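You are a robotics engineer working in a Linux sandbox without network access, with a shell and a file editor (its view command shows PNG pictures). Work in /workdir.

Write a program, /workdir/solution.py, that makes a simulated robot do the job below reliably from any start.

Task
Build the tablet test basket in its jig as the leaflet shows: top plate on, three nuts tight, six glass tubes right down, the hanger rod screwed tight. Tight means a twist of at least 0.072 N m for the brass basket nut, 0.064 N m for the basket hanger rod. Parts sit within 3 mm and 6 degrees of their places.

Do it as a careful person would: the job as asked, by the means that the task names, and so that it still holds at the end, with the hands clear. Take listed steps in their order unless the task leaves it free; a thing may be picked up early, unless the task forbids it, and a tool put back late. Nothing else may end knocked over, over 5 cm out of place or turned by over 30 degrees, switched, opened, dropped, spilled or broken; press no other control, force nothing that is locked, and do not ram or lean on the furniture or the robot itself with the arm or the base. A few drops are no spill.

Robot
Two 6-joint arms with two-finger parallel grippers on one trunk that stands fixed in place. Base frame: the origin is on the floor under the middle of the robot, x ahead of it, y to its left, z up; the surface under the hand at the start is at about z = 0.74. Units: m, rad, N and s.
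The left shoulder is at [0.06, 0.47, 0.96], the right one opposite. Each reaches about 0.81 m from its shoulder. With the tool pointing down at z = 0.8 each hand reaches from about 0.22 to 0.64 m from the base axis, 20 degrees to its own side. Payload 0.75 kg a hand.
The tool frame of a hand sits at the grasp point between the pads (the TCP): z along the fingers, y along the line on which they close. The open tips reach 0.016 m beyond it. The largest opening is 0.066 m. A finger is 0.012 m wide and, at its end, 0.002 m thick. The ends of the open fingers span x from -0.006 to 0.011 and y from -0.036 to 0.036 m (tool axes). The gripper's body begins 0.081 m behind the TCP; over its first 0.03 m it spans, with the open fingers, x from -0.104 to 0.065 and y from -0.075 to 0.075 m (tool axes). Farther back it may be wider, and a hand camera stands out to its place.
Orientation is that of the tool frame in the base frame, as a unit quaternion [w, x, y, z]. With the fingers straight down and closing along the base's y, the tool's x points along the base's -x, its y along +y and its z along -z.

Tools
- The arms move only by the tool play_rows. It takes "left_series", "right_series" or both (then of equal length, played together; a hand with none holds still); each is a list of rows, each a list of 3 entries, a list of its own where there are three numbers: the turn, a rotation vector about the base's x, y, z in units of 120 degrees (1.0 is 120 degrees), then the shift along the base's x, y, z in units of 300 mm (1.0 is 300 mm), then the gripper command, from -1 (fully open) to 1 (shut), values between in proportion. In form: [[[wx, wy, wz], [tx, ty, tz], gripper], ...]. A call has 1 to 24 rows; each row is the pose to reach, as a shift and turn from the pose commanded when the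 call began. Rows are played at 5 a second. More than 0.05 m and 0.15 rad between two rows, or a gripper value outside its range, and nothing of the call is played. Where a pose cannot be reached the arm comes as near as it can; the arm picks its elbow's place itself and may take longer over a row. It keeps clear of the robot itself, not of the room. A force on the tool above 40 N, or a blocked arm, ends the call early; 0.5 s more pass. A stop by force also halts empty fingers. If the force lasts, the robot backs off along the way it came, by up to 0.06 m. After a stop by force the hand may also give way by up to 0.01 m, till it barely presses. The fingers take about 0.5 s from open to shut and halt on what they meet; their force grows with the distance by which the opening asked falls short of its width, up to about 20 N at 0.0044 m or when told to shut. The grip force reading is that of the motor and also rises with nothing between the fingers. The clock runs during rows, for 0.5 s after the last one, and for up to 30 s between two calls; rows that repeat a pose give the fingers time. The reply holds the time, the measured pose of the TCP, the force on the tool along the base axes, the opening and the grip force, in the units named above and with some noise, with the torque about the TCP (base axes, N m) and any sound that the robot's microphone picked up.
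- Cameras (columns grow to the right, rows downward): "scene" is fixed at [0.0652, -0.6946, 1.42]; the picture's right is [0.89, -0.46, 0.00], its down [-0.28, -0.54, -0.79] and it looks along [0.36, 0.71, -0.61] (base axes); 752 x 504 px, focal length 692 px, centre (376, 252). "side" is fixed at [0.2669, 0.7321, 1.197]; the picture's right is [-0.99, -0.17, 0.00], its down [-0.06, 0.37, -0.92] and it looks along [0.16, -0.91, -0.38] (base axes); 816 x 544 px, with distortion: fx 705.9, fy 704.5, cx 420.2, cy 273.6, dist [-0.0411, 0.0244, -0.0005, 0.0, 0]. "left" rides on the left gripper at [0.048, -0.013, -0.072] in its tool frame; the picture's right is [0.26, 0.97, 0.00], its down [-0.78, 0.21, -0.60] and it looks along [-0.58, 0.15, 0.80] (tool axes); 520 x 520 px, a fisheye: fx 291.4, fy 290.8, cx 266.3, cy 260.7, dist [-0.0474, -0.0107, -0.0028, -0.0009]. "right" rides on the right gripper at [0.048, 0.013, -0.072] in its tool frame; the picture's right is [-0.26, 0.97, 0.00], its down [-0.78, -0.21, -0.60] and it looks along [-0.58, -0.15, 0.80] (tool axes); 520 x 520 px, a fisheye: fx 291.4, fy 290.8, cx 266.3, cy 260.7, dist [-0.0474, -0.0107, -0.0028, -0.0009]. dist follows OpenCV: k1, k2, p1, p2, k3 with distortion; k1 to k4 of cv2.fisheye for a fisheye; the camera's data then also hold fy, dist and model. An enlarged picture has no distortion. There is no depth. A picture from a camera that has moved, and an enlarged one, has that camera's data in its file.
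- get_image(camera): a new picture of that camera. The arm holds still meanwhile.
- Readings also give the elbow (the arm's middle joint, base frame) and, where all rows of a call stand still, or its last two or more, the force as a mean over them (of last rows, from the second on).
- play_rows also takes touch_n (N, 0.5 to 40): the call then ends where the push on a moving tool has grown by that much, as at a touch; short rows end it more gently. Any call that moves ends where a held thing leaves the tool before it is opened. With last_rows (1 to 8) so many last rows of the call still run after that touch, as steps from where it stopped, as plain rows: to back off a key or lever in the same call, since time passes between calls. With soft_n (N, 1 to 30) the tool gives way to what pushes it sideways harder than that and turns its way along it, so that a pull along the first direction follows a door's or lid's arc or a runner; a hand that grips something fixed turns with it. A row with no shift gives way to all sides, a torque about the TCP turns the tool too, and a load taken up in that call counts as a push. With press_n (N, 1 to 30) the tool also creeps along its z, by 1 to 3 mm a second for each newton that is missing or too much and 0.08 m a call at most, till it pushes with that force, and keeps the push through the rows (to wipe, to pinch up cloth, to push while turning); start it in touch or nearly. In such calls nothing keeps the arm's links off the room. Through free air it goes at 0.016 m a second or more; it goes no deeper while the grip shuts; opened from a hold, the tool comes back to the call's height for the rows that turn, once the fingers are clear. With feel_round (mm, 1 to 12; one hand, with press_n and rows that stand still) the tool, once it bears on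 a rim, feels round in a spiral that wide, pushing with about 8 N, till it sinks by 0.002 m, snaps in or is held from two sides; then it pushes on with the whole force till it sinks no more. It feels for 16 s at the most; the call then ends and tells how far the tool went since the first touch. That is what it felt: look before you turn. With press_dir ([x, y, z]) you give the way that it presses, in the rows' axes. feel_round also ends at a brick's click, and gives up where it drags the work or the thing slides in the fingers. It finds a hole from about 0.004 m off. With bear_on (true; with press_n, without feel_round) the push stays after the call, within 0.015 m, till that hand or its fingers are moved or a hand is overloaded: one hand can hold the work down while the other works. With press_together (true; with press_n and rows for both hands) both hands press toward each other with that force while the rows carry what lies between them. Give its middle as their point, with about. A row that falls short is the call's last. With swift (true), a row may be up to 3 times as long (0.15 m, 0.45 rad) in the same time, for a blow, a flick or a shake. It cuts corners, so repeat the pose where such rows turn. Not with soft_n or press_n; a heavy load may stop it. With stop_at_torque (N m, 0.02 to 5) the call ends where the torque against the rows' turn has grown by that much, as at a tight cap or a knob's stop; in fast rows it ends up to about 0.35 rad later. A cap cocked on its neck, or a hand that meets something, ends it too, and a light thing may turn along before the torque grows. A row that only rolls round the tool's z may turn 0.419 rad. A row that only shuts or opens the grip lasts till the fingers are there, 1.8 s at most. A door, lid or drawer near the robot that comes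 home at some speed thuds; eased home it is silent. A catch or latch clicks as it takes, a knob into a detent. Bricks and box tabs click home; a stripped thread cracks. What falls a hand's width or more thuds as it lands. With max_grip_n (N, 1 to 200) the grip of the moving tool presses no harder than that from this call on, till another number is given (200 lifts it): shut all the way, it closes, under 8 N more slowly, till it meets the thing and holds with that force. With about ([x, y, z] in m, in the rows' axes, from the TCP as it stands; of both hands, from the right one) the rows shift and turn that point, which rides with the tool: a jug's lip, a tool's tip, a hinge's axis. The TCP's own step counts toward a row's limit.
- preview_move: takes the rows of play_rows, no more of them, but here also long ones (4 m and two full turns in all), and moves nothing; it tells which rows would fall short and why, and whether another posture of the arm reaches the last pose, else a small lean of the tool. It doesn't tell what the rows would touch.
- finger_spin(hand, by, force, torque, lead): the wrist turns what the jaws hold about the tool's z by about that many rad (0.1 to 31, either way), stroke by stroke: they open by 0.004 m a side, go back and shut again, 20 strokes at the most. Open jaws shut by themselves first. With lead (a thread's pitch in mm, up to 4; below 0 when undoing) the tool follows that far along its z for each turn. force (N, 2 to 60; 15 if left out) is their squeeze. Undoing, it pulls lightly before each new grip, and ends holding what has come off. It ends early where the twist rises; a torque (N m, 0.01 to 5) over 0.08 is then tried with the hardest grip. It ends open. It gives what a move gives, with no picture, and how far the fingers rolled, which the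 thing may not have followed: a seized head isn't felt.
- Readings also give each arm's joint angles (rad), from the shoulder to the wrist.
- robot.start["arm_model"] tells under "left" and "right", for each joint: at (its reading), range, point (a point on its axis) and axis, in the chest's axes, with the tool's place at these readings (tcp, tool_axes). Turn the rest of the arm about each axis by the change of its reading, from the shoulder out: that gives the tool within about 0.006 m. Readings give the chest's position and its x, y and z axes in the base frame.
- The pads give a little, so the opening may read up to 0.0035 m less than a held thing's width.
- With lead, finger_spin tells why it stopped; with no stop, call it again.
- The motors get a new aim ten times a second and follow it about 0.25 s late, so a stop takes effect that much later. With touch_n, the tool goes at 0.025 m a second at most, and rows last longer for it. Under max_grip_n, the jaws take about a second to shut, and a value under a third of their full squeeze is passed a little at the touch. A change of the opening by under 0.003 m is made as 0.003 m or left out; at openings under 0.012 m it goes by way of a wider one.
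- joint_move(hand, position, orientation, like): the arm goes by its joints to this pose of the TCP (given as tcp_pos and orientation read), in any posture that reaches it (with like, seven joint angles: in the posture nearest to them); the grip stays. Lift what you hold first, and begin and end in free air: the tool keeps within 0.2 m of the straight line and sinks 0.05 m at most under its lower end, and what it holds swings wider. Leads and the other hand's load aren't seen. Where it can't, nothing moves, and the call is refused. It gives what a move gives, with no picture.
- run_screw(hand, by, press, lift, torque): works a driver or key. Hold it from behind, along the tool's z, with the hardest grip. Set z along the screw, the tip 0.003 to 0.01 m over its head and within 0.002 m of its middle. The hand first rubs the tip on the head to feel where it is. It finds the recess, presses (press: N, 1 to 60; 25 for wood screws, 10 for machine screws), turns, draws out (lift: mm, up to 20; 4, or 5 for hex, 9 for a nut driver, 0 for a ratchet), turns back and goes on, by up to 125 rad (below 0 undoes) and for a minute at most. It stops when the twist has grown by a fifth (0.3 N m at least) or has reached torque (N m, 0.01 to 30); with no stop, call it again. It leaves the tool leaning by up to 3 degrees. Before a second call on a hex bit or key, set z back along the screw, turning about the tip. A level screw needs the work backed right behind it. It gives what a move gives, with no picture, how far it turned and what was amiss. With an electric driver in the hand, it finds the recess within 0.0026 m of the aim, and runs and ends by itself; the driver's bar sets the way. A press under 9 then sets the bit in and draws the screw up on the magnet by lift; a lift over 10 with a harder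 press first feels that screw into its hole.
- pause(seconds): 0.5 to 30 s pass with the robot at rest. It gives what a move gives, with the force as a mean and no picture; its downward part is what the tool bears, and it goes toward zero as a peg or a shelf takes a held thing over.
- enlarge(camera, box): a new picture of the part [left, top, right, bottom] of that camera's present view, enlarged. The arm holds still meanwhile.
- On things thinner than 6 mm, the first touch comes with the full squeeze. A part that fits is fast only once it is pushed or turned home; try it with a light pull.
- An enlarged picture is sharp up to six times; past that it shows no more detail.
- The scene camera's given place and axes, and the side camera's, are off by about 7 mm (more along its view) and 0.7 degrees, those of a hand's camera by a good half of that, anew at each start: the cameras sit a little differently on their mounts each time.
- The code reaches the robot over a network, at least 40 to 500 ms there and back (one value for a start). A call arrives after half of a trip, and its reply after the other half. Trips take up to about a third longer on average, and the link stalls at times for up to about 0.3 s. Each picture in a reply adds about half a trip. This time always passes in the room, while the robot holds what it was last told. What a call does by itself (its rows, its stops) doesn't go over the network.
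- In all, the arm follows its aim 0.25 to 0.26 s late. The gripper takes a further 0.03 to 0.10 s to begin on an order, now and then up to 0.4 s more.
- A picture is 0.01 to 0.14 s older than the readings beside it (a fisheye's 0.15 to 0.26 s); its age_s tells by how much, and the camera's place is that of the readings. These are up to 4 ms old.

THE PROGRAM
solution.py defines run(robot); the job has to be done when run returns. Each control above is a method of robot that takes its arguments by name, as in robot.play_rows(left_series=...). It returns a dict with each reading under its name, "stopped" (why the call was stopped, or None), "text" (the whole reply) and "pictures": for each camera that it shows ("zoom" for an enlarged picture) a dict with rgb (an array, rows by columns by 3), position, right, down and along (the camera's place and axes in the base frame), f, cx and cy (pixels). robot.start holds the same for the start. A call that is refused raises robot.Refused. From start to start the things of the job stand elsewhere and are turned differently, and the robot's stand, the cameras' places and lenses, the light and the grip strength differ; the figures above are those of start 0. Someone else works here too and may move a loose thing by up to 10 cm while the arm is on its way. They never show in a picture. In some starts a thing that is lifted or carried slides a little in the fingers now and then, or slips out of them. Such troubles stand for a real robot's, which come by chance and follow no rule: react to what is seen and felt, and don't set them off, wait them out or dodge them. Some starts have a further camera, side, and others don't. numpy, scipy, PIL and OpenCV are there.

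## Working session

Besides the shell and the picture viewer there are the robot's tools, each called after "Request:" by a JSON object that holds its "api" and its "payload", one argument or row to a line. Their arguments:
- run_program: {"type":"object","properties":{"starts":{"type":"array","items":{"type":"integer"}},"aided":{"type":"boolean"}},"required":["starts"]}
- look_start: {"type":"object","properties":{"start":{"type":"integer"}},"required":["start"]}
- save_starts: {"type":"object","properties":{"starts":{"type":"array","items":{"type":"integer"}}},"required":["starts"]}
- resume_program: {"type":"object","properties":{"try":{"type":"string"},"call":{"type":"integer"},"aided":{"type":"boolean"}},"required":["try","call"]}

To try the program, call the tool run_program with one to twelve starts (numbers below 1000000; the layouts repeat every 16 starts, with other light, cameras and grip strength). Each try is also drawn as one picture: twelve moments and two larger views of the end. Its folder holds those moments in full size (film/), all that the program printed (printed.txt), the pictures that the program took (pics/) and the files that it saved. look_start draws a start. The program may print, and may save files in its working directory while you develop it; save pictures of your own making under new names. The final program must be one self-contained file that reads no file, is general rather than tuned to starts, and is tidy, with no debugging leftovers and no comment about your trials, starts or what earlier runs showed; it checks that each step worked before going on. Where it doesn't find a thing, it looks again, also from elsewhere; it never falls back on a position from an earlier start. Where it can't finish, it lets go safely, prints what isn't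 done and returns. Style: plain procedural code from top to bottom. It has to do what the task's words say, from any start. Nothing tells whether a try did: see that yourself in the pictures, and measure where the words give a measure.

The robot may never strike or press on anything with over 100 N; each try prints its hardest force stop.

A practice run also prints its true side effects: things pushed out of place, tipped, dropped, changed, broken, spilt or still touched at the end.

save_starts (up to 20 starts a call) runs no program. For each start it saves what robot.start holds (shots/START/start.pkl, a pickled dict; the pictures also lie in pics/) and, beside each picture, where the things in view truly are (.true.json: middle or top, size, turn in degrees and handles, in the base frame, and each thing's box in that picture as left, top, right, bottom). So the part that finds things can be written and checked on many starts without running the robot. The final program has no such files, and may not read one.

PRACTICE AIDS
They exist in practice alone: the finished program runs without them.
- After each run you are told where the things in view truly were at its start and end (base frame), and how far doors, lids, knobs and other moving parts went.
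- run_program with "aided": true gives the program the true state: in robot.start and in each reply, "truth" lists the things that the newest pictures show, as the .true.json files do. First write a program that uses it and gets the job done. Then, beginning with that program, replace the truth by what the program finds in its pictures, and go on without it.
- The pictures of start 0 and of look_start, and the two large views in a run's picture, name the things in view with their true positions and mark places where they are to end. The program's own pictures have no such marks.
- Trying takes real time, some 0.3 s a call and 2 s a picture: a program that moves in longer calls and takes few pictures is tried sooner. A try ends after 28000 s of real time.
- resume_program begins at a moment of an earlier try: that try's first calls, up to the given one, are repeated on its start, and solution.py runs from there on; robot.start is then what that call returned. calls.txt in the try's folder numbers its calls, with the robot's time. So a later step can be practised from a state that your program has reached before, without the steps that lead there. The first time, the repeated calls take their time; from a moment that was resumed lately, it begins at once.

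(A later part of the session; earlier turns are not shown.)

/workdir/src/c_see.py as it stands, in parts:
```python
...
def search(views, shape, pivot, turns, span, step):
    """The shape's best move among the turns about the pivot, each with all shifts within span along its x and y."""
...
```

Request:
{"api": "run_program", "payload": {
  "starts": [38,44,69,31,73,76,64,71,65,66,67,74],
  "aided": true
}}

```text
start 38: the program ran to its end; ended at 710 s after 420 calls; force stops 0; side effects: none; picture: runs/030_start38/film.png
truly, at the start (base frame, m): basket top plate middle [0.366, 0.323, 0.752], turned 20.0 degrees; glass basket tube middle [0.422, 0.027, 0.787], turned -90.0 degrees; glass basket tube middle [0.373, 0.03, 0.779], turned 109.0 degrees; glass basket tube middle [0.359, -0.049, 0.779], turned -62.0 degrees; glass basket tube middle [0.567, 0.075, 0.779], turned 123.0 degrees; glass basket tube middle [0.482, -0.025, 0.787], turned -90.0 degrees; glass basket tube middle [0.619, -0.066, 0.779], turned 64.0 degrees; brass basket nut middle [0.457, 0.351, 0.746], turned 160.0 degrees; brass basket nut middle [0.612, 0.288, 0.746], turned 122.0 degrees; brass basket nut middle [0.544, 0.267, 0.746], turned 113.0 degrees; basket hanger rod middle [0.549, 0.348, 0.79], turned 89.0 degrees; tube draining board middle [0.452, -0.025, 0.751], turned -90.0 degrees; hanger stand middle [0.549, 0.348, 0.753], turned -91.0 degrees; basket frame middle [0.492, 0.18, 0.788], turned -90.0 degrees; red hose plug middle [0.418, 0.655, 0.747], turned 180.0 degrees; yellow hose plug middle [0.304, 0.651, 0.747], turned 180.0 degrees
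truly, at the end (base frame, m): basket top plate middle [0.492, 0.18, 0.83], turned 31.0 degrees; glass basket tube middle [0.422, 0.027, 0.787], turned -90.0 degrees; glass basket tube middle [0.373, 0.03, 0.779], turned 109.0 degrees; glass basket tube middle [0.359, -0.049, 0.779], turned -62.0 degrees; glass basket tube middle [0.567, 0.075, 0.779], turned 123.0 degrees; glass basket tube middle [0.482, -0.025, 0.787], turned -90.0 degrees; glass basket tube middle [0.619, -0.066, 0.779], turned 64.0 degrees; brass basket nut middle [0.533, 0.18, 0.831], turned -179.0 degrees; brass basket nut middle [0.471, 0.144, 0.831], turned 131.0 degrees; brass basket nut middle [0.544, 0.267, 0.746], turned 113.0 degrees; basket hanger rod middle [0.492, 0.18, 0.882], turned 133.0 degrees; yellow hose plug middle [0.304, 0.651, 0.747], turned 180.0 degrees; hanger stand middle [0.549, 0.35, 0.753], turned -91.0 degrees; white hose plug middle [0.342, 0.677, 0.747], turned 180.0 degrees; red hose plug middle [0.418, 0.655, 0.747], turned 180.0 degrees; blue hose plug middle [0.38, 0.673, 0.747], turned 180.0 degrees
The basket is built.

start 44: the program ran to its end; ended at 851 s after 455 calls; force stops 0; side effects: none; picture: runs/030_start44/film.png
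truly, at the start (base frame, m): basket top plate middle [0.339, 0.189, 0.752], turned -161.0 degrees; glass basket tube middle [0.35, -0.099, 0.787], turned -92.0 degrees; glass basket tube middle [0.349, -0.151, 0.787], turned -92.0 degrees; glass basket tube middle [0.374, -0.279, 0.779], turned 136.0 degrees; glass basket tube middle [0.496, -0.076, 0.779], turned 42.0 degrees; glass basket tube middle [0.409, -0.153, 0.787], turned -92.0 degrees; glass basket tube middle [0.512, -0.216, 0.779], turned -56.0 degrees; brass basket nut middle [0.349, 0.315, 0.746], turned 60.0 degrees; brass basket nut middle [0.563, 0.14, 0.746], turned -20.0 degrees; brass basket nut middle [0.551, 0.076, 0.746], turned -131.0 degrees; basket hanger rod middle [0.579, 0.205, 0.79], turned 100.0 degrees; tube draining board middle [0.379, -0.152, 0.751], turned -92.0 degrees; basket frame middle [0.442, 0.03, 0.788], turned -90.0 degrees; hanger stand middle [0.579, 0.205, 0.753], turned -80.0 degrees; basket leaflet middle [0.711, -0.057, 0.873], turned -89.0 degrees; red hose plug middle [0.368, 0.505, 0.747], turned 180.0 degrees
truly, at the end (base frame, m): basket top plate middle [0.442, 0.03, 0.83], turned 151.0 degrees; glass basket tube middle [0.35, -0.099, 0.787], turned -92.0 degrees; glass basket tube middle [0.349, -0.151, 0.787], turned -92.0 degrees; glass basket tube middle [0.374, -0.279, 0.779], turned 136.0 degrees; glass basket tube middle [0.496, -0.076, 0.779], turned 42.0 degrees; glass basket tube middle [0.409, -0.153, 0.787], turned -92.0 degrees; glass basket tube middle [0.512, -0.216, 0.779], turned -56.0 degrees; brass basket nut middle [0.483, 0.03, 0.831], turned 74.0 degrees; brass basket nut middle [0.422, -0.006, 0.831], turned -93.0 degrees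; brass basket nut middle [0.551, 0.076, 0.746], turned -131.0 degrees; basket hanger rod middle [0.442, 0.03, 0.882], turned 142.0 degrees; yellow hose plug middle [0.254, 0.501, 0.747], turned 180.0 degrees; blue hose plug middle [0.33, 0.523, 0.747], turned 180.0 degrees; white hose plug middle [0.292, 0.527, 0.747], turned 180.0 degrees; red hose plug middle [0.368, 0.505, 0.747], turned 180.0 degrees; tube draining board middle [0.379, -0.152, 0.751], turned -92.0 degrees
The basket is built.

start 69: the program ran to its end; ended at 809 s after 518 calls; force stops 0; side effects: none; picture: runs/030_start69/film.png
truly, at the start (base frame, m): basket top plate middle [0.293, 0.216, 0.752], turned 9.0 degrees; glass basket tube middle [0.277, -0.105, 0.787], turned -83.0 degrees; glass basket tube middle [0.283, -0.157, 0.787], turned -83.0 degrees; glass basket tube middle [0.289, -0.209, 0.787], turned -83.0 degrees; glass basket tube middle [0.484, 0.064, 0.779], turned -36.0 degrees; glass basket tube middle [0.471, -0.144, 0.779], turned 156.0 degrees; glass basket tube middle [0.348, -0.202, 0.787], turned -83.0 degrees; brass basket nut middle [0.452, 0.418, 0.746], turned -151.0 degrees; brass basket nut middle [0.388, 0.299, 0.746], turned 9.0 degrees; brass basket nut middle [0.284, 0.11, 0.746], turned 99.0 degrees; basket hanger rod middle [0.461, 0.193, 0.79], turned 88.0 degrees; tube draining board middle [0.313, -0.154, 0.751], turned -83.0 degrees; basket frame middle [0.392, 0.08, 0.788], turned -90.0 degrees; hanger stand middle [0.461, 0.193, 0.753], turned -92.0 degrees; basket leaflet middle [0.633, -0.025, 0.873], turned -88.0 degrees; red hose plug middle [0.318, 0.555, 0.747], turned 180.0 degrees
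truly, at the end (base frame, m): basket top plate middle [0.392, 0.08, 0.83], turned 30.0 degrees; glass basket tube middle [0.277, -0.105, 0.787], turned -83.0 degrees; glass basket tube middle [0.283, -0.157, 0.787], turned -83.0 degrees; glass basket tube middle [0.289, -0.209, 0.787], turned -83.0 degrees; glass basket tube middle [0.484, 0.064, 0.779], turned -36.0 degrees; glass basket tube middle [0.471, -0.144, 0.779], turned 156.0 degrees; glass basket tube middle [0.348, -0.202, 0.787], turned -83.0 degrees; brass basket nut middle [0.371, 0.115, 0.831], turned -149.0 degrees; brass basket nut middle [0.388, 0.299, 0.746], turned 9.0 degrees; brass basket nut middle [0.433, 0.08, 0.831], turned 121.0 degrees; basket hanger rod middle [0.392, 0.08, 0.882], turned 112.0 degrees; red hose plug middle [0.318, 0.555, 0.747], turned 180.0 degrees; blue hose plug middle [0.28, 0.573, 0.747], turned 180.0 degrees; yellow hose plug middle [0.204, 0.551, 0.747], turned 180.0 degrees; white hose plug middle [0.242, 0.577, 0.747], turned 180.0 degrees; tube draining board middle [0.313, -0.154, 0.751], turned -83.0 degrees
The basket is built.

start 31: the program ran to its end; ended at 792 s after 503 calls; force stops 0; side effects: none; picture: runs/030_start31/film.png
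truly, at the start (base frame, m): basket top plate middle [0.309, 0.312, 0.752], turned -151.0 degrees; glass basket tube middle [0.337, 0.004, 0.779], turned -84.0 degrees; glass basket tube middle [0.371, -0.167, 0.787], turned -77.0 degrees; glass basket tube middle [0.293, -0.226, 0.779], turned 138.0 degrees; glass basket tube middle [0.434, -0.042, 0.779], turned -179.0 degrees; glass basket tube middle [0.43, -0.154, 0.787], turned -77.0 degrees; glass basket tube middle [0.442, -0.204, 0.787], turned -77.0 degrees; brass basket nut middle [0.432, 0.399, 0.746], turned -43.0 degrees; brass basket nut middle [0.425, 0.207, 0.746], turned 90.0 degrees; brass basket nut middle [0.334, 0.11, 0.746], turned -59.0 degrees; basket hanger rod middle [0.558, 0.293, 0.79], turned 78.0 degrees; tube draining board middle [0.401, -0.161, 0.751], turned -77.0 degrees; basket frame middle [0.442, 0.08, 0.788], turned -90.0 degrees; basket leaflet middle [0.655, -0.028, 0.873], turned -81.0 degrees; hanger stand middle [0.558, 0.293, 0.753], turned -102.0 degrees
truly, at the end (base frame, m): basket top plate middle [0.442, 0.079, 0.83], turned 151.0 degrees; glass basket tube middle [0.337, 0.004, 0.779], turned -84.0 degrees; glass basket tube middle [0.371, -0.167, 0.787], turned -77.0 degrees; glass basket tube middle [0.293, -0.226, 0.779], turned 138.0 degrees; glass basket tube middle [0.434, -0.042, 0.779], turned -179.0 degrees; glass basket tube middle [0.43, -0.154, 0.787], turned -77.0 degrees; glass basket tube middle [0.442, -0.204, 0.787], turned -77.0 degrees; brass basket nut middle [0.483, 0.081, 0.831], turned -58.0 degrees; brass basket nut middle [0.422, 0.044, 0.831], turned 75.0 degrees; brass basket nut middle [0.39, 0.182, 0.746], turned -53.0 degrees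; basket hanger rod middle [0.442, 0.079, 0.882], turned 94.0 degrees; yellow hose plug middle [0.254, 0.551, 0.747], turned -180.0 degrees; red hose plug middle [0.368, 0.555, 0.747], turned -180.0 degrees; blue hose plug middle [0.33, 0.573, 0.747], turned -180.0 degrees; white hose plug middle [0.292, 0.577, 0.747], turned -180.0 degrees; hanger stand middle [0.558, 0.293, 0.753], turned -102.0 degrees
The basket is built.

start 73: the program ran to its end; ended at 1015 s after 476 calls; force stops 0; side effects: none; picture: runs/030_start73/film.png
truly, at the start (base frame, m): basket top plate middle [0.351, 0.133, 0.752], turned -136.0 degrees; glass basket tube middle [0.493, -0.178, 0.787], turned -1.0 degrees; glass basket tube middle [0.476, -0.216, 0.787], turned -93.0 degrees; glass basket tube middle [0.371, -0.205, 0.779], turned 48.0 degrees; glass basket tube middle [0.485, -0.113, 0.757], turned 87.0 degrees; glass basket tube middle [0.555, -0.227, 0.787], turned 144.0 degrees; glass basket tube middle [0.533, -0.271, 0.787], turned -93.0 degrees; brass basket nut middle [0.48, 0.331, 0.746], turned 111.0 degrees; brass basket nut middle [0.61, 0.14, 0.746], turned 87.0 degrees; brass basket nut middle [0.593, 0.095, 0.746], turned -17.0 degrees; basket hanger rod middle [0.589, 0.244, 0.79], turned 83.0 degrees; basket frame middle [0.492, 0.03, 0.788], turned -90.0 degrees; tube draining board middle [0.506, -0.218, 0.751], turned -93.0 degrees; hanger stand middle [0.589, 0.244, 0.753], turned -97.0 degrees
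truly, at the end (base frame, m): basket top plate middle [0.492, 0.03, 0.83], turned -88.0 degrees; glass basket tube middle [0.493, -0.178, 0.787], turned -1.0 degrees; glass basket tube middle [0.476, -0.216, 0.787], turned -93.0 degrees; glass basket tube middle [0.371, -0.205, 0.779], turned 48.0 degrees; glass basket tube middle [0.485, -0.113, 0.757], turned 87.0 degrees; glass basket tube middle [0.555, -0.227, 0.787], turned 144.0 degrees; glass basket tube middle [0.533, -0.271, 0.787], turned -93.0 degrees; brass basket nut middle [0.533, 0.03, 0.831], turned 121.0 degrees; brass basket nut middle [0.472, -0.006, 0.831], turned 79.0 degrees; brass basket nut middle [0.593, 0.095, 0.746], turned -17.0 degrees; basket hanger rod middle [0.492, 0.03, 0.882], turned 115.0 degrees; yellow hose plug middle [0.304, 0.501, 0.747], turned 180.0 degrees; white hose plug middle [0.342, 0.527, 0.747], turned 180.0 degrees; blue hose plug middle [0.38, 0.523, 0.747], turned 180.0 degrees; red hose plug middle [0.418, 0.505, 0.747], turned 180.0 degrees; tube draining board middle [0.506, -0.218, 0.751], turned -93.0 degrees
The basket is built.

start 76: the program ran to its end; ended at 883 s after 458 calls; force stops 0; side effects: none; picture: runs/030_start76/film.png
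truly, at the start (base frame, m): basket top plate middle [0.339, 0.189, 0.752], turned -161.0 degrees; glass basket tube middle [0.35, -0.099, 0.787], turned -92.0 degrees; glass basket tube middle [0.349, -0.151, 0.787], turned -92.0 degrees; glass basket tube middle [0.374, -0.279, 0.779], turned 136.0 degrees; glass basket tube middle [0.496, -0.076, 0.779], turned 42.0 degrees; glass basket tube middle [0.409, -0.153, 0.787], turned -92.0 degrees; glass basket tube middle [0.512, -0.216, 0.779], turned -56.0 degrees; brass basket nut middle [0.349, 0.315, 0.746], turned 60.0 degrees; brass basket nut middle [0.563, 0.14, 0.746], turned -20.0 degrees; brass basket nut middle [0.551, 0.076, 0.746], turned -131.0 degrees; basket hanger rod middle [0.579, 0.205, 0.79], turned 100.0 degrees; basket frame middle [0.442, 0.03, 0.788], turned -90.0 degrees; hanger stand middle [0.579, 0.205, 0.753], turned -80.0 degrees; tube draining board middle [0.379, -0.152, 0.751], turned -92.0 degrees; red hose plug middle [0.368, 0.505, 0.747], turned 180.0 degrees; yellow hose plug middle [0.254, 0.501, 0.747], turned 180.0 degrees
truly, at the end (base frame, m): basket top plate middle [0.441, 0.031, 0.83], turned 151.0 degrees; glass basket tube middle [0.35, -0.099, 0.787], turned -92.0 degrees; glass basket tube middle [0.349, -0.151, 0.787], turned -92.0 degrees; glass basket tube middle [0.374, -0.279, 0.779], turned 136.0 degrees; glass basket tube middle [0.496, -0.076, 0.779], turned 42.0 degrees; glass basket tube middle [0.409, -0.153, 0.787], turned -92.0 degrees; glass basket tube middle [0.512, -0.216, 0.779], turned -56.0 degrees; brass basket nut middle [0.421, -0.005, 0.831], turned 37.0 degrees; brass basket nut middle [0.563, 0.14, 0.746], turned -20.0 degrees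; brass basket nut middle [0.483, 0.03, 0.831], turned -62.0 degrees; basket hanger rod middle [0.441, 0.031, 0.882], turned 124.0 degrees; yellow hose plug middle [0.254, 0.501, 0.747], turned 180.0 degrees; blue hose plug middle [0.33, 0.523, 0.747], turned 180.0 degrees; white hose plug middle [0.292, 0.527, 0.747], turned 180.0 degrees; red hose plug middle [0.368, 0.505, 0.747], turned 180.0 degrees; tube draining board middle [0.379, -0.152, 0.751], turned -92.0 degrees
The basket is built.

start 64: the program ran to its end; ended at 1217 s after 575 calls; force stops 0; side effects: none; picture: runs/030_start64/film.png
truly, at the start (base frame, m): basket top plate middle [0.372, 0.099, 0.752], turned -99.0 degrees; glass basket tube middle [0.297, -0.075, 0.779], turned -32.0 degrees; glass basket tube middle [0.328, -0.172, 0.779], turned 83.0 degrees; glass basket tube middle [0.548, -0.341, 0.779], turned 119.0 degrees; glass basket tube middle [0.419, -0.103, 0.779], turned -3.0 degrees; glass basket tube middle [0.565, -0.235, 0.752], turned -91.0 degrees; glass basket tube middle [0.482, -0.277, 0.787], turned -90.0 degrees; brass basket nut middle [0.605, 0.151, 0.746], turned 25.0 degrees; brass basket nut middle [0.59, 0.212, 0.746], turned 140.0 degrees; brass basket nut middle [0.586, 0.076, 0.746], turned 34.0 degrees; basket hanger rod middle [0.544, 0.142, 0.79], turned 98.0 degrees; tube draining board middle [0.452, -0.225, 0.751], turned -90.0 degrees; basket frame middle [0.492, -0.02, 0.788], turned -90.0 degrees; hanger stand middle [0.544, 0.142, 0.753], turned -82.0 degrees; yellow hose plug middle [0.304, 0.451, 0.747], turned 180.0 degrees; red hose plug middle [0.418, 0.455, 0.747], turned 180.0 degrees
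truly, at the end (base frame, m): basket top plate middle [0.493, -0.019, 0.83], turned -89.0 degrees; glass basket tube middle [0.297, -0.075, 0.779], turned -32.0 degrees; glass basket tube middle [0.328, -0.172, 0.779], turned 83.0 degrees; glass basket tube middle [0.548, -0.341, 0.779], turned 119.0 degrees; glass basket tube middle [0.419, -0.103, 0.779], turned -3.0 degrees; glass basket tube middle [0.565, -0.235, 0.752], turned -91.0 degrees; glass basket tube middle [0.482, -0.277, 0.787], turned -90.0 degrees; brass basket nut middle [0.605, 0.151, 0.746], turned 25.0 degrees; brass basket nut middle [0.533, -0.02, 0.831], turned 161.0 degrees; brass basket nut middle [0.471, 0.015, 0.831], turned 27.0 degrees; basket hanger rod middle [0.493, -0.019, 0.882], turned 143.0 degrees; yellow hose plug middle [0.304, 0.451, 0.747], turned 180.0 degrees; white hose plug middle [0.342, 0.477, 0.747], turned 180.0 degrees; blue hose plug middle [0.38, 0.473, 0.747], turned 180.0 degrees; red hose plug middle [0.418, 0.455, 0.747], turned 180.0 degrees; tube draining board middle [0.452, -0.225, 0.751], turned -90.0 degrees
The basket is built.

start 71: the program ran to its end; ended at 769 s after 441 calls; force stops 0; side effects: none; picture: runs/030_start71/film.png
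truly, at the start (base frame, m): basket top plate middle [0.363, 0.112, 0.752], turned 110.0 degrees; glass basket tube middle [0.322, -0.2, 0.787], turned 144.0 degrees; glass basket tube middle [0.307, -0.261, 0.787], turned -64.0 degrees; glass basket tube middle [0.362, -0.391, 0.779], turned 68.0 degrees; glass basket tube middle [0.535, -0.16, 0.779], turned 20.0 degrees; glass basket tube middle [0.361, -0.234, 0.787], turned -64.0 degrees; glass basket tube middle [0.384, -0.281, 0.787], turned -64.0 degrees; brass basket nut middle [0.485, 0.271, 0.746], turned 73.0 degrees; brass basket nut middle [0.495, 0.198, 0.746], turned -80.0 degrees; brass basket nut middle [0.479, 0.069, 0.746], turned 105.0 degrees; basket hanger rod middle [0.565, -0.02, 0.79], turned 96.0 degrees; basket frame middle [0.442, -0.07, 0.788], turned -90.0 degrees; tube draining board middle [0.334, -0.248, 0.751], turned -64.0 degrees; hanger stand middle [0.565, -0.02, 0.753], turned -84.0 degrees; basket leaflet middle [0.71, 0.015, 0.873], turned -90.0 degrees; red hose plug middle [0.368, 0.405, 0.747], turned -180.0 degrees
truly, at the end (base frame, m): basket top plate middle [0.442, -0.07, 0.83], turned 151.0 degrees; glass basket tube middle [0.322, -0.2, 0.787], turned 144.0 degrees; glass basket tube middle [0.307, -0.261, 0.787], turned -64.0 degrees; glass basket tube middle [0.362, -0.391, 0.779], turned 68.0 degrees; glass basket tube middle [0.535, -0.16, 0.779], turned 20.0 degrees; glass basket tube middle [0.361, -0.234, 0.787], turned -64.0 degrees; glass basket tube middle [0.384, -0.281, 0.787], turned -64.0 degrees; brass basket nut middle [0.485, 0.271, 0.746], turned 73.0 degrees; brass basket nut middle [0.483, -0.069, 0.831], turned -103.0 degrees; brass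 basket nut middle [0.421, -0.035, 0.831], turned 132.0 degrees; basket hanger rod middle [0.442, -0.07, 0.882], turned 153.0 degrees; white hose plug middle [0.292, 0.427, 0.747], turned -180.0 degrees; blue hose plug middle [0.33, 0.423, 0.747], turned -180.0 degrees; yellow hose plug middle [0.254, 0.401, 0.747], turned -180.0 degrees; red hose plug middle [0.368, 0.405, 0.747], turned -180.0 degrees; tube draining board middle [0.334, -0.248, 0.751], turned -64.0 degrees
The basket is built.

start 65: the program ran to its end; ended at 855 s after 425 calls; force stops 0; side effects: none; picture: runs/030_start65/film.png
truly, at the start (base frame, m): basket top plate middle [0.34, 0.335, 0.752], turned -119.0 degrees; glass basket tube middle [0.389, 0.038, 0.761], turned 162.0 degrees; glass basket tube middle [0.379, -0.08, 0.787], turned -104.0 degrees; glass basket tube middle [0.288, -0.067, 0.779], turned 163.0 degrees; glass basket tube middle [0.345, 0.108, 0.779], turned -164.0 degrees; glass basket tube middle [0.421, -0.081, 0.787], turned -32.0 degrees; glass basket tube middle [0.425, -0.145, 0.787], turned -104.0 degrees; brass basket nut middle [0.369, 0.505, 0.746], turned 93.0 degrees; brass basket nut middle [0.43, 0.333, 0.746], turned 9.0 degrees; brass basket nut middle [0.448, 0.298, 0.746], turned 77.0 degrees; basket hanger rod middle [0.571, 0.336, 0.79], turned 124.0 degrees; tube draining board middle [0.408, -0.087, 0.751], turned -104.0 degrees; basket frame middle [0.442, 0.13, 0.788], turned -90.0 degrees; basket leaflet middle [0.698, 0.03, 0.873], turned -97.0 degrees; hanger stand middle [0.571, 0.336, 0.753], turned -56.0 degrees
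truly, at the end (base frame, m): basket top plate middle [0.442, 0.13, 0.83], turned -88.0 degrees; glass basket tube middle [0.389, 0.038, 0.761], turned 162.0 degrees; glass basket tube middle [0.379, -0.08, 0.787], turned -104.0 degrees; glass basket tube middle [0.288, -0.067, 0.779], turned 163.0 degrees; glass basket tube middle [0.345, 0.108, 0.779], turned -164.0 degrees; glass basket tube middle [0.421, -0.081, 0.787], turned -32.0 degrees; glass basket tube middle [0.425, -0.145, 0.787], turned -104.0 degrees; brass basket nut middle [0.369, 0.505, 0.746], turned 93.0 degrees; brass basket nut middle [0.483, 0.13, 0.831], turned -4.0 degrees; brass basket nut middle [0.422, 0.094, 0.831], turned 76.0 degrees; basket hanger rod middle [0.442, 0.13, 0.882], turned 158.0 degrees; yellow hose plug middle [0.254, 0.601, 0.747], turned 180.0 degrees; red hose plug middle [0.368, 0.605, 0.747], turned 180.0 degrees; blue hose plug middle [0.33, 0.623, 0.747], turned 180.0 degrees; white hose plug middle [0.292, 0.627, 0.747], turned 180.0 degrees; hanger stand middle [0.57, 0.336, 0.753], turned -56.0 degrees
The basket is built.

start 66: the program ran to its end; ended at 826 s after 427 calls; force stops 0; side effects: none; picture: runs/030_start66/film.png
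truly, at the start (base frame, m): basket top plate middle [0.341, 0.294, 0.752], turned -59.0 degrees; glass basket tube middle [0.301, 0.018, 0.779], turned 159.0 degrees; glass basket tube middle [0.33, -0.101, 0.787], turned -90.0 degrees; glass basket tube middle [0.288, -0.218, 0.752], turned 90.0 degrees; glass basket tube middle [0.343, 0.069, 0.779], turned -59.0 degrees; glass basket tube middle [0.39, -0.102, 0.787], turned -90.0 degrees; glass basket tube middle [0.468, -0.138, 0.779], turned -24.0 degrees; brass basket nut middle [0.395, 0.44, 0.746], turned -48.0 degrees; brass basket nut middle [0.44, 0.251, 0.746], turned 72.0 degrees; brass basket nut middle [0.539, 0.201, 0.746], turned 54.0 degrees; basket hanger rod middle [0.532, 0.306, 0.79], turned 70.0 degrees; tube draining board middle [0.36, -0.102, 0.751], turned -90.0 degrees; basket frame middle [0.442, 0.13, 0.788], turned -90.0 degrees; hanger stand middle [0.532, 0.306, 0.753], turned -110.0 degrees; red hose plug middle [0.368, 0.605, 0.747], turned -180.0 degrees; basket leaflet middle [0.701, 0.199, 0.873], turned -96.0 degrees
truly, at the end (base frame, m): basket top plate middle [0.443, 0.129, 0.83], turned -90.0 degrees; glass basket tube middle [0.301, 0.018, 0.779], turned 159.0 degrees; glass basket tube middle [0.33, -0.101, 0.787], turned -90.0 degrees; glass basket tube middle [0.288, -0.218, 0.752], turned 90.0 degrees; glass basket tube middle [0.343, 0.069, 0.779], turned -59.0 degrees; glass basket tube middle [0.39, -0.102, 0.787], turned -90.0 degrees; glass basket tube middle [0.468, -0.138, 0.779], turned -24.0 degrees; brass basket nut middle [0.483, 0.13, 0.831], turned -92.0 degrees; brass basket nut middle [0.422, 0.094, 0.831], turned 111.0 degrees; brass basket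 nut middle [0.539, 0.201, 0.746], turned 54.0 degrees; basket hanger rod middle [0.443, 0.129, 0.882], turned 94.0 degrees; yellow hose plug middle [0.254, 0.601, 0.747], turned -180.0 degrees; red hose plug middle [0.368, 0.605, 0.747], turned -180.0 degrees; blue hose plug middle [0.33, 0.623, 0.747], turned -180.0 degrees; white hose plug middle [0.292, 0.627, 0.747], turned -180.0 degrees; hanger stand middle [0.531, 0.306, 0.753], turned -110.0 degrees
The basket is built.

start 67: the program ran to its end; ended at 678 s after 421 calls; force stops 0; side effects: none; picture: runs/030_start67/film.png
truly, at the start (base frame, m): basket top plate middle [0.355, 0.224, 0.752], turned -42.0 degrees; glass basket tube middle [0.295, 0.049, 0.787], turned 80.0 degrees; glass basket tube middle [0.311, -0.007, 0.787], turned -99.0 degrees; glass basket tube middle [0.303, -0.059, 0.787], turned -99.0 degrees; glass basket tube middle [0.541, 0.014, 0.779], turned -9.0 degrees; glass basket tube middle [0.371, -0.016, 0.787], turned -99.0 degrees; glass basket tube middle [0.607, -0.147, 0.779], turned 4.0 degrees; brass basket nut middle [0.517, 0.41, 0.746], turned 123.0 degrees; brass basket nut middle [0.553, 0.28, 0.746], turned 12.0 degrees; brass basket nut middle [0.448, 0.359, 0.746], turned -138.0 degrees; basket hanger rod middle [0.587, 0.337, 0.79], turned 87.0 degrees; tube draining board middle [0.341, -0.012, 0.751], turned -99.0 degrees; basket frame middle [0.492, 0.13, 0.788], turned -90.0 degrees
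truly, at the end (base frame, m): basket top plate middle [0.493, 0.13, 0.83], turned -90.0 degrees; glass basket tube middle [0.295, 0.049, 0.787], turned 80.0 degrees; glass basket tube middle [0.311, -0.007, 0.787], turned -99.0 degrees; glass basket tube middle [0.303, -0.059, 0.787], turned -99.0 degrees; glass basket tube middle [0.541, 0.014, 0.779], turned -9.0 degrees; glass basket tube middle [0.371, -0.016, 0.787], turned -99.0 degrees; glass basket tube middle [0.607, -0.147, 0.779], turned 4.0 degrees; brass basket nut middle [0.533, 0.13, 0.831], turned 87.0 degrees; brass basket nut middle [0.553, 0.28, 0.746], turned 12.0 degrees; brass basket nut middle [0.472, 0.094, 0.831], turned -148.0 degrees; basket hanger rod middle [0.493, 0.13, 0.882], turned 74.0 degrees; yellow hose plug middle [0.304, 0.601, 0.747], turned 180.0 degrees; white hose plug middle [0.342, 0.627, 0.747], turned 180.0 degrees; blue hose plug middle [0.38, 0.623, 0.747], turned 180.0 degrees; red hose plug middle [0.418, 0.605, 0.747], turned 180.0 degrees; hanger stand middle [0.588, 0.335, 0.753], turned -93.0 degrees
The basket is built.

start 74: the program ran to its end; ended at 780 s after 441 calls; force stops 0; side effects: none; picture: runs/030_start74/film.png
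truly, at the start (base frame, m): basket top plate middle [0.38, 0.348, 0.752], turned 85.0 degrees; glass basket tube middle [0.299, 0.038, 0.779], turned 110.0 degrees; glass basket tube middle [0.436, -0.062, 0.787], turned -85.0 degrees; glass basket tube middle [0.447, -0.204, 0.779], turned -131.0 degrees; glass basket tube middle [0.531, 0.076, 0.753], turned -180.0 degrees; glass basket tube middle [0.496, -0.057, 0.787], turned -85.0 degrees; glass basket tube middle [0.46, -0.139, 0.787], turned 19.0 degrees; brass basket nut middle [0.508, 0.458, 0.746], turned -59.0 degrees; brass basket nut middle [0.437, 0.251, 0.746], turned 58.0 degrees; brass basket nut middle [0.544, 0.226, 0.746], turned -59.0 degrees; basket hanger rod middle [0.525, 0.335, 0.79], turned 94.0 degrees; tube draining board middle [0.466, -0.059, 0.751], turned -85.0 degrees; basket frame middle [0.442, 0.13, 0.788], turned -90.0 degrees; hanger stand middle [0.525, 0.335, 0.753], turned -86.0 degrees; basket leaflet middle [0.689, 0.254, 0.873], turned -93.0 degrees
truly, at the end (base frame, m): basket top plate middle [0.442, 0.13, 0.83], turned 31.0 degrees; glass basket tube middle [0.299, 0.038, 0.779], turned 110.0 degrees; glass basket tube middle [0.436, -0.062, 0.787], turned -85.0 degrees; glass basket tube middle [0.447, -0.204, 0.779], turned -131.0 degrees; glass basket tube middle [0.299, -0.064, 0.753], turned -152.0 degrees; glass basket tube middle [0.496, -0.057, 0.787], turned -85.0 degrees; glass basket tube middle [0.46, -0.139, 0.787], turned 19.0 degrees; brass basket nut middle [0.422, 0.095, 0.831], turned -103.0 degrees; brass basket nut middle [0.437, 0.251, 0.746], turned 58.0 degrees; brass basket nut middle [0.421, 0.166, 0.831], turned -58.0 degrees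; basket hanger rod middle [0.442, 0.13, 0.882], turned 135.0 degrees; yellow hose plug middle [0.254, 0.601, 0.747], turned 180.0 degrees; red hose plug middle [0.368, 0.605, 0.747], turned 180.0 degrees; blue hose plug middle [0.33, 0.623, 0.747], turned 180.0 degrees; white hose plug middle [0.292, 0.627, 0.747], turned 180.0 degrees; hanger stand middle [0.525, 0.335, 0.753], turned -86.0 degrees
The basket is built.
```

```bash
cd /workdir; cat > /tmp/tw2.py <<'EOF'
import re,glob,sys,numpy as np
def yaw(l):
    m=re.findall(r'\(\[[\d., -]+\], (-?[\d.]+), \d+\)\]',l); return float(m[-1]) if m else None
w=lambda a:(a+180)%360-180
for d in sorted(glob.glob(sys.argv[1])):
    L=open(d+'/dev.txt').read().split('\n'); st=[]; un=[]; head=None
    def flush():
        global un,head
        if head and un:
            M=np.array([u[1] for u in un]); y=np.array([w(u[2]-head[1]) for u in un]); R=np.array([u[3] for u in un])
            print(head[0],'| undo M first6 %.3f'%M[:6].mean(),'mid',np.round(M[6:12]*100).astype(int),'last4 %.3f'%M[-4:].mean(),'yaw',int(y[5]),int(y[-1]))
        un=[]; head=None
    for l in L:
        m=re.search(r'turn \((?:np.float64\()?([\d.-]+)\)?, (\w+).*Mz (\S+)',l)
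        if m: st.append((float(m.group(1)),m.group(2)[0],yaw(l),float(m.group(3))))
        if 'screw_down' in l: yend=yaw(l)
        if 'MEASURE' in l:
            flush(); s=st[-4:]
            head=(d[-2:]+' '+l.split('MEASURE')[1]+' '+' '.join('%.0f%s/%.0f'%(b[0]*57.3,b[1],(a[2]-b[2]+30)%360-30) for a,b in zip(s,s[1:]))+' Mz %.2f after %.0f'%(s[-1][3],w(s[-1][2]-yend)),yend); st=[]
        m=re.search(r'UNDO (\S+) got (\S+)  M (\S+) Mz (\S+)',l)
        if m: un.append((float(m.group(2)),float(m.group(3)),yaw(l),float(m.group(4))))
    flush()
EOF
python3 /tmp/tw2.py 'runs/030_*'; grep -E "False|None|NONE|lost|slide|sound|REFUSED|crack" runs/030_*/dev.txt | grep -v "turn (" | cut -c1-200 | head -30
```

```text
31  nut tilt 0 g 27.0 12T/13 15T/5 11T/7 Mz 0.03 after 0 | undo M first6 -0.062 mid [-20 -12 -14  -9  -7  -3] last4 -0.040 yaw 2 56
31  nut tilt 0 g 26.8 13T/13 18T/7 57F/18 Mz 0.04 after 0 | undo M first6 -0.180 mid [-15  -8 -10  -4  -4 -10] last4 -0.151 yaw 4 23
31  rod tilt 0 g 27.0 16T/9 7T/-1 9T/7 Mz -0.04 after 0 | undo M first6 -0.125 mid [-12  -9  -7  -4   0  -1] last4 -0.025 yaw 6 62
38  nut tilt 0 g 24.1 27T/27 32T/5 24T/6 Mz 0.01 after 0 | undo M first6 -0.119 mid [-10  -8  -7  -9  -7  -4] last4 -0.027 yaw 5 64
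38  nut tilt 0 g 24.3 12T/14 19T/7 14T/7 Mz -0.01 after 0 | undo M first6 -0.100 mid [-15  -8  -8  -2  -5  -5] last4 -0.025 yaw 2 59
38  rod tilt 0 g 24.0 5T/-4 9T/0 7T/6 Mz -0.02 after 0 | undo M first6 -0.123 mid [-10 -10  -4  -4  -1  -1] last4 -0.010 yaw 7 63
44  nut tilt 28 g 25.8 133T/126 19T/1 9T/4 Mz -0.03 after 0 | undo M first6 -0.093 mid [-11 -14  -5  -4  -6  -4] last4 -0.068 yaw 1 56
44  nut tilt 10 g 25.7 46T/13 9T/0 57F/2 Mz 0.15 after 0 | undo M first6 -0.070 mid [ -2   4 -13 -22 -16 -16] last4 -0.084 yaw 2 39
44  rod tilt 36 g 26.1 90T/86 5T/-3 7T/3 Mz 0.05 after 0 | undo M first6 -0.175 mid [-11 -12 -11  -3   2  -4] last4 -0.089 yaw 6 63
64  nut tilt 36 g 33.4 34T/23 39T/8 23T/0 Mz -0.02 after 0 | undo M first6 -0.189 mid [-15 -15 -12  -7  -4  -9] last4 -0.077 yaw 6 68
64  nut tilt 28 g 32.9 20T/16 5T/9 2T/0 Mz -0.01 after 0 | undo M first6 -0.115 mid [ -6  -1  -3 -18 -14 -14] last4 -0.103 yaw 1 36
64  rod tilt 36 g 32.8 96T/81 9T/-1 9T/2 Mz 0.09 after 0 | undo M first6 -0.170 mid [-16 -10 -11  -6  -6   2] last4 -0.063 yaw 7 63
65  nut tilt 0 g 33.5 6T/8 10T/5 56F/11 Mz 0.28 after 0 | undo M first6 -0.036 mid [-22 -19 -15 -10  -8 -10] last4 -0.031 yaw 1 54
65  nut tilt 0 g 33.3 69T/70 38T/11 23T/1 Mz 0.00 after 0 | undo M first6 -0.145 mid [-14 -16  -6  -9  -2  -1] last4 -0.043 yaw 6 69
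65  rod tilt 0 g 33.7 5T/-5 10T/0 8T/7 Mz 0.01 after 0 | undo M first6 -0.108 mid [-13  -9  -4  -2  -6  -4] last4 -0.037 yaw 7 64
66  nut tilt 0 g 30.1 30T/30 4T/6 27T/5 Mz 0.02 after 0 | undo M first6 -0.124 mid [-12  -7 -13 -10  -8  -1] last4 -0.041 yaw 7 64
66  nut tilt 0 g 30.0 55T/56 13T/3 10T/10 Mz 0.04 after 0 | undo M first6 -0.045 mid [-17 -14 -13 -15  -8  -3] last4 -0.023 yaw 2 57
66  rod tilt 0 g 29.9 18T/12 5T/-5 28T/7 Mz -0.01 after 0 | undo M first6 -0.110 mid [-10 -10  -7  -4  -2  -4] last4 -0.025 yaw 6 62
67  nut tilt 0 g 33.1 37T/39 9T/15 48T/6 Mz 0.09 after 0 | undo M first6 -0.019 mid [  1 -13 -22 -19 -19 -13] last4 -0.077 yaw 0 45
67  nut tilt 0 g 32.6 265T/270 5T/10 44T/6 Mz 0.06 after 0 | undo M first6 -0.018 mid [  3  -9 -16 -21 -16 -12] last4 -0.067 yaw 1 43
67  rod tilt 0 g 32.8 50T/43 5T/-3 10T/8 Mz 0.03 after 0 | undo M first6 -0.134 mid [-12 -11  -3  -2  -1   1] last4 -0.001 yaw 6 62
69  nut tilt 0 g 26.8 7T/9 11T/5 9T/7 Mz 0.03 after 0 | undo M first6 0.002 mid [ -7 -20 -16 -17 -12  -6] last4 -0.038 yaw 1 51
69  nut tilt 0 g 27.1 3T/7 9T/7 49T/3 Mz 0.03 after 0 | undo M first6 -0.037 mid [  2 -11 -20 -11 -13  -7] last4 -0.054 yaw 1 46
69  rod tilt 0 g 27.2 25T/23 9T/-1 14T/4 Mz -0.01 after 0 | undo M first6 -0.112 mid [-11 -14  -9  -4  -1  -3] last4 -0.014 yaw 6 63
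71  nut tilt 0 g 32.9 16T/17 25T/8 17T/7 Mz 0.02 after 0 | undo M first6 -0.141 mid [-10 -13  -4  -6  -5   0] last4 -0.046 yaw 6 64
71  nut tilt 10 g 33.0 137T/141 5T/5 2T/4 Mz 0.01 after 0 | undo M first6 -0.061 mid [  3  -6 -14 -13  -8  -7] last4 -0.064 yaw 1 42
71  rod tilt 0 g 32.5 23T/21 7T/-7 10T/10 Mz 0.02 after 0 | undo M first6 -0.136 mid [-12 -12  -6  -6  -2  -6] last4 -0.033 yaw 7 63
73  nut tilt 36 g 32.9 93T/93 33T/5 19T/1 Mz 0.03 after 0 | undo M first6 -0.168 mid [ -8  -8  -8  -4  -7 -10] last4 -0.091 yaw 6 63
73  nut tilt 36 g 33.4 39T/43 15T/1 7T/6 Mz -0.09 after 0 | undo M first6 -0.123 mid [-23 -14 -10  -7  -5  -2] last4 -0.096 yaw 1 55
73  rod tilt 36 g 33.0 10T/5 3T/-2 6T/4 Mz 0.06 after 0 | undo M first6 -0.174 mid [-20 -14 -12  -7  -2   0] last4 -0.096 yaw 7 63
74  nut tilt 0 g 32.9 6T/12 7T/12 3T/5 Mz 0.03 after 0 | undo M first6 -0.071 mid [  0 -13 -22 -16 -14  -8] last4 -0.074 yaw 2 46
74  nut tilt 0 g 33.0 46T/35 7T/6 57F/20 Mz 0.17 after 0 | undo M first6 -0.120 mid [-23 -15 -11 -10  -3  -6] last4 -0.020 yaw 3 60
74  rod tilt 0 g 32.5 4T/-5 7T/-1 15T/9 Mz 0.06 after 0 | undo M first6 -0.110 mid [-12 -10  -8  -4  -1  -2] last4 -0.005 yaw 6 62
76  nut tilt 28 g 29.4 135T/129 31T/11 17T/0 Mz 0.05 after 0 | undo M first6 -0.162 mid [-19 -10  -9  -4  -7  -6] last4 -0.071 yaw 6 63
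76  nut tilt 10 g 28.9 7T/0 20T/3 19T/12 Mz 0.04 after 0 | undo M first6 -0.160 mid [-18  -9  -9  -8  -3  -3] last4 -0.030 yaw 6 63
76  rod tilt 36 g 28.5 104T/101 2T/-4 7T/4 Mz 0.08 after 0 | undo M first6 -0.132 mid [-14 -12 -10  -1  -3  -8] last4 -0.074 yaw 5 60
runs/030_start31/dev.txt:[247 371s cpu24]   find_again None ['0.00']
runs/030_start31/dev.txt:[247 371s cpu24]   fetch lost w 26.9 g 0.0 F [-1.4  1.7  0.1]
runs/030_start31/dev.txt:[247 371s cpu24]   free_hand None w 26.9
runs/030_start31/dev.txt:[249 374s cpu24] move_one False
runs/030_start64/dev.txt:[276 548s cpu38] PLAN nut NONE
runs/030_start64/dev.txt:[276 548s cpu45] PLAN nut left slide tilt 10 cost 8.3 from [543. 147. 789.] to [525. 177. 744.] grip 78
runs/030_start64/dev.txt:[287 582s cpu45] move_one False
runs/030_start69/dev.txt:[257 382s cpu24]     seat None ['0.72']
runs/030_start69/dev.txt:[266 389s cpu25]   inspect None ['0.81', '0.00', '0.00'] [([0.433, 0.08, 0.831], 121.0, 0)]
runs/030_start69/dev.txt:[266 389s cpu25]   free_hand None w 20.0
runs/030_start69/dev.txt:[268 393s cpu25] move_one False
```

```bash
cd /workdir; grep -vE "turn \(|regrip|UNDO" runs/030_start69/dev.txt | sed -n '28,75p' | cut -c1-210; grep -E "PLAN" runs/030_start74/dev.txt | cut -c1-150; head -5 runs/030_start69/calls.txt; ls runs/030_start69
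```

```text
[172 220s cpu20]     lower 9.5 left [0.13 0.2  7.98 0.02 0.18 0.07] w 14.8 g 26.7 F [ 2.4 -2.1 -0.6] M [ 0.12  0.08 -0.01]
[174 222s cpu20]     settle True [0.41 0.61 0.  ]
[175 224s cpu20]     lower 2.2 left [-0.15  0.5   4.76 -0.22 -0.09 -0.02] w 14.8 g 27.1 F [ 1.2 -2.4  1.9] M [0.12 0.12 0.01]
[178 225s cpu20]     held True [ 0.13 -0.05 -0.22  0.13  0.06 -0.  ] ['0.69', '0.69']
[178 225s cpu21]     seat (array([ 0.19, -0.14, -0.87, -0.02, -0.08,  0.01]), 'part', array([-0.09,  0.43,  4.91, -0.08, -0.04, -0.03])) ['0.60']
[178 225s cpu21]   enter True [([0.433, 0.08, 0.835], 98.0, 0)]
[183 230s cpu21]   inspect [-0.06  0.32  0.87 -0.37  0.17  0.  ] ['0.59', '0.64', '0.60'] [([0.433, 0.08, 0.835], 98.0, 0)]
[183 230s cpu21] move_one True
[183 230s cpu21] SAVED 
[183 230s cpu21] STROKES ('left', array([  0., 450., 180.]))
[209 317s cpu22]   ! play_rows stopped in row 3 (left hand): the torque grew by the amount asked; the commanded pose is now the measured one
[212 322s cpu22]   ! play_rows stopped in row 3 (left hand): the torque grew by the amount asked; the commanded pose is now the measured one
[215 327s cpu22]   ! play_rows stopped in row 4 (left hand): the torque grew by the amount asked; the commanded pose is now the measured one
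[221 332s cpu22]   inspect [-0.34 -0.71  0.46  0.13  0.08  0.  ] ['0.63', '0.70', '0.15'] [([0.433, 0.08, 0.831], 70.0, 0)]
[221 332s cpu22] screw_down True [([0.433, 0.08, 0.831], 70.0, 0)]
[221 332s cpu23] STROKES ('left', array([  0., 450., 180.]))
[228 342s cpu23] MEASURE nut tilt 0 g 26.8
[246 364s cpu24] PLAN nut left final tilt 0 cost 0.9 from [469. 415. 746.] to [388. 113. 824.] grip 5
[246 364s cpu24] SAVED 
[249 370s cpu24]   find_again [0.48 0.84 0.18 0.01 0.01 0.  ] ['0.60']
[251 374s cpu24]     settle True [-0.07  0.51 -0.08]
[252 375s cpu24]   fetch held w 14.0 g 27.1 F [-0.1 -0.4  1.2]
[255 378s cpu24]     held True [-0.27 -0.14 -0.03 -0.1  -0.57 -0.  ] ['0.72', '0.72']
[256 381s cpu24]   ! play_rows stopped in row 7 (left hand): the held thing left the tool; the commanded pose is now the measured one
[257 382s cpu24]     seat None ['0.72']
[266 389s cpu25]   inspect None ['0.81', '0.00', '0.00'] [([0.433, 0.08, 0.831], 121.0, 0)]
[266 389s cpu25]   free_hand None w 20.0
[268 393s cpu25] move_one False
[341 465s cpu31] survey ['j', 'p', 'n'] tube(500,61) tube(487,-146) nut(405,296) nut(500,516) tube(365,-204) tube(299,-159) tube(305,-211) rod(478,189) tube(293,-108)
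[341 465s cpu32] PLAN nut left final tilt 0 cost 0.9 from [500. 516. 747.] to [388. 113. 824.] grip 5
[341 465s cpu32] SAVED 
[345 479s cpu32]   find_again [ 0.33  1.16  0.03 -0.01 -0.01 -0.  ] ['0.59']
[347 482s cpu33]     settle True [-0.71  0.48 -0.24]
[348 484s cpu33]   fetch held w 14.9 g 26.6 F [ 3.2  1.3 -0.1]
[351 487s cpu33]     held True [ 0.2  -0.18 -0.28  0.2  -0.87  0.  ] ['0.76', '0.76']
[355 493s cpu33]     held True [ 0.06  0.02 -0.2   0.02  0.01 -0.  ] ['0.62', '0.62']
[355 493s cpu33]     seat (array([ 0.1 ,  0.14, -0.92, -0.28, -0.07,  0.07]), 'part', array([-0.19, -1.07, 14.87,  0.23,  0.12, -0.24])) ['0.49']
[356 495s cpu33]     lower 9.5 left [-1.38  0.26 10.5  -0.07  0.03 -0.22] w 14.9 g 26.9 F [-2.2  1.8 -1.4] M [-0.11 -0.07  0.  ]
[357 496s cpu33]     settle True [0.14 0.05 0.29]
[358 498s cpu33]     lower 2.2 left [-0.68 -0.73  5.48 -0.08  0.03 -0.11] w 14.9 g 27.1 F [-3.3  1.8  2.7] M [-0.03 -0.03 -0.02]
[361 499s cpu33]     held True [ 0.2   0.05 -0.17  0.11 -0.34  0.  ] ['0.67', '0.67']
[361 499s cpu33]     seat (array([-0.01, -0.04, -1.21, -0.32, -0.17,  0.15]), 'part', array([-0.22, -0.48,  5.61,  0.07, -0.21, -0.19])) ['0.58']
[361 499s cpu33]   enter True [([0.371, 0.115, 0.835], -167.0, 0)]
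[366 504s cpu34]   inspect [-0.1  -0.16  0.85  1.01  0.82 -0.  ] ['0.51', '0.60', '0.49'] [([0.371, 0.115, 0.835], -167.0, 0)]
[366 504s cpu34] move_one True
[366 504s cpu34] SAVED 
[366 504s cpu34] STROKES ('left', array([  0., 450., 180.]))
[392 589s cpu34]   ! play_rows stopped in row 2 (left hand): the torque grew by the amount asked; the commanded pose is now the measured one
[136 169s cpu48] PLAN tube left lay tilt 110 cost 11.8 from [536.  81. 753.] to [276. -31. 752.] grip 68
[153 230s cpu50] PLAN plate left final tilt 0 cost 0.0 from [382. 351. 752.] to [447. 134. 818.] grip 10
[175 266s cpu53] PLAN nut left final tilt 0 cost 0.9 from [547. 231. 746.] to [426. 170. 824.] grip 5
[262 432s cpu58] PLAN nut left final tilt 0 cost 0.9 from [509. 463. 746.] to [426.  99. 824.] grip 5
[351 606s cpu61] PLAN rod left final tilt 20 cost 0.5 from [528. 340. 790.] to [447. 134. 836.] grip 78
1 1.4 s joint_move
2 3.2 s joint_move
3 7.0 s play_rows
4 8.3 s play_rows
5 9.3 s pause
calls.txt
dev.txt
film
film.png
job_136.pkl
job_156.pkl
job_183.pkl
job_246.pkl
job_341.pkl
job_366.pkl
job_429.pkl
job_454.pkl
log.pkl
pics
printed.txt
solution.py
```

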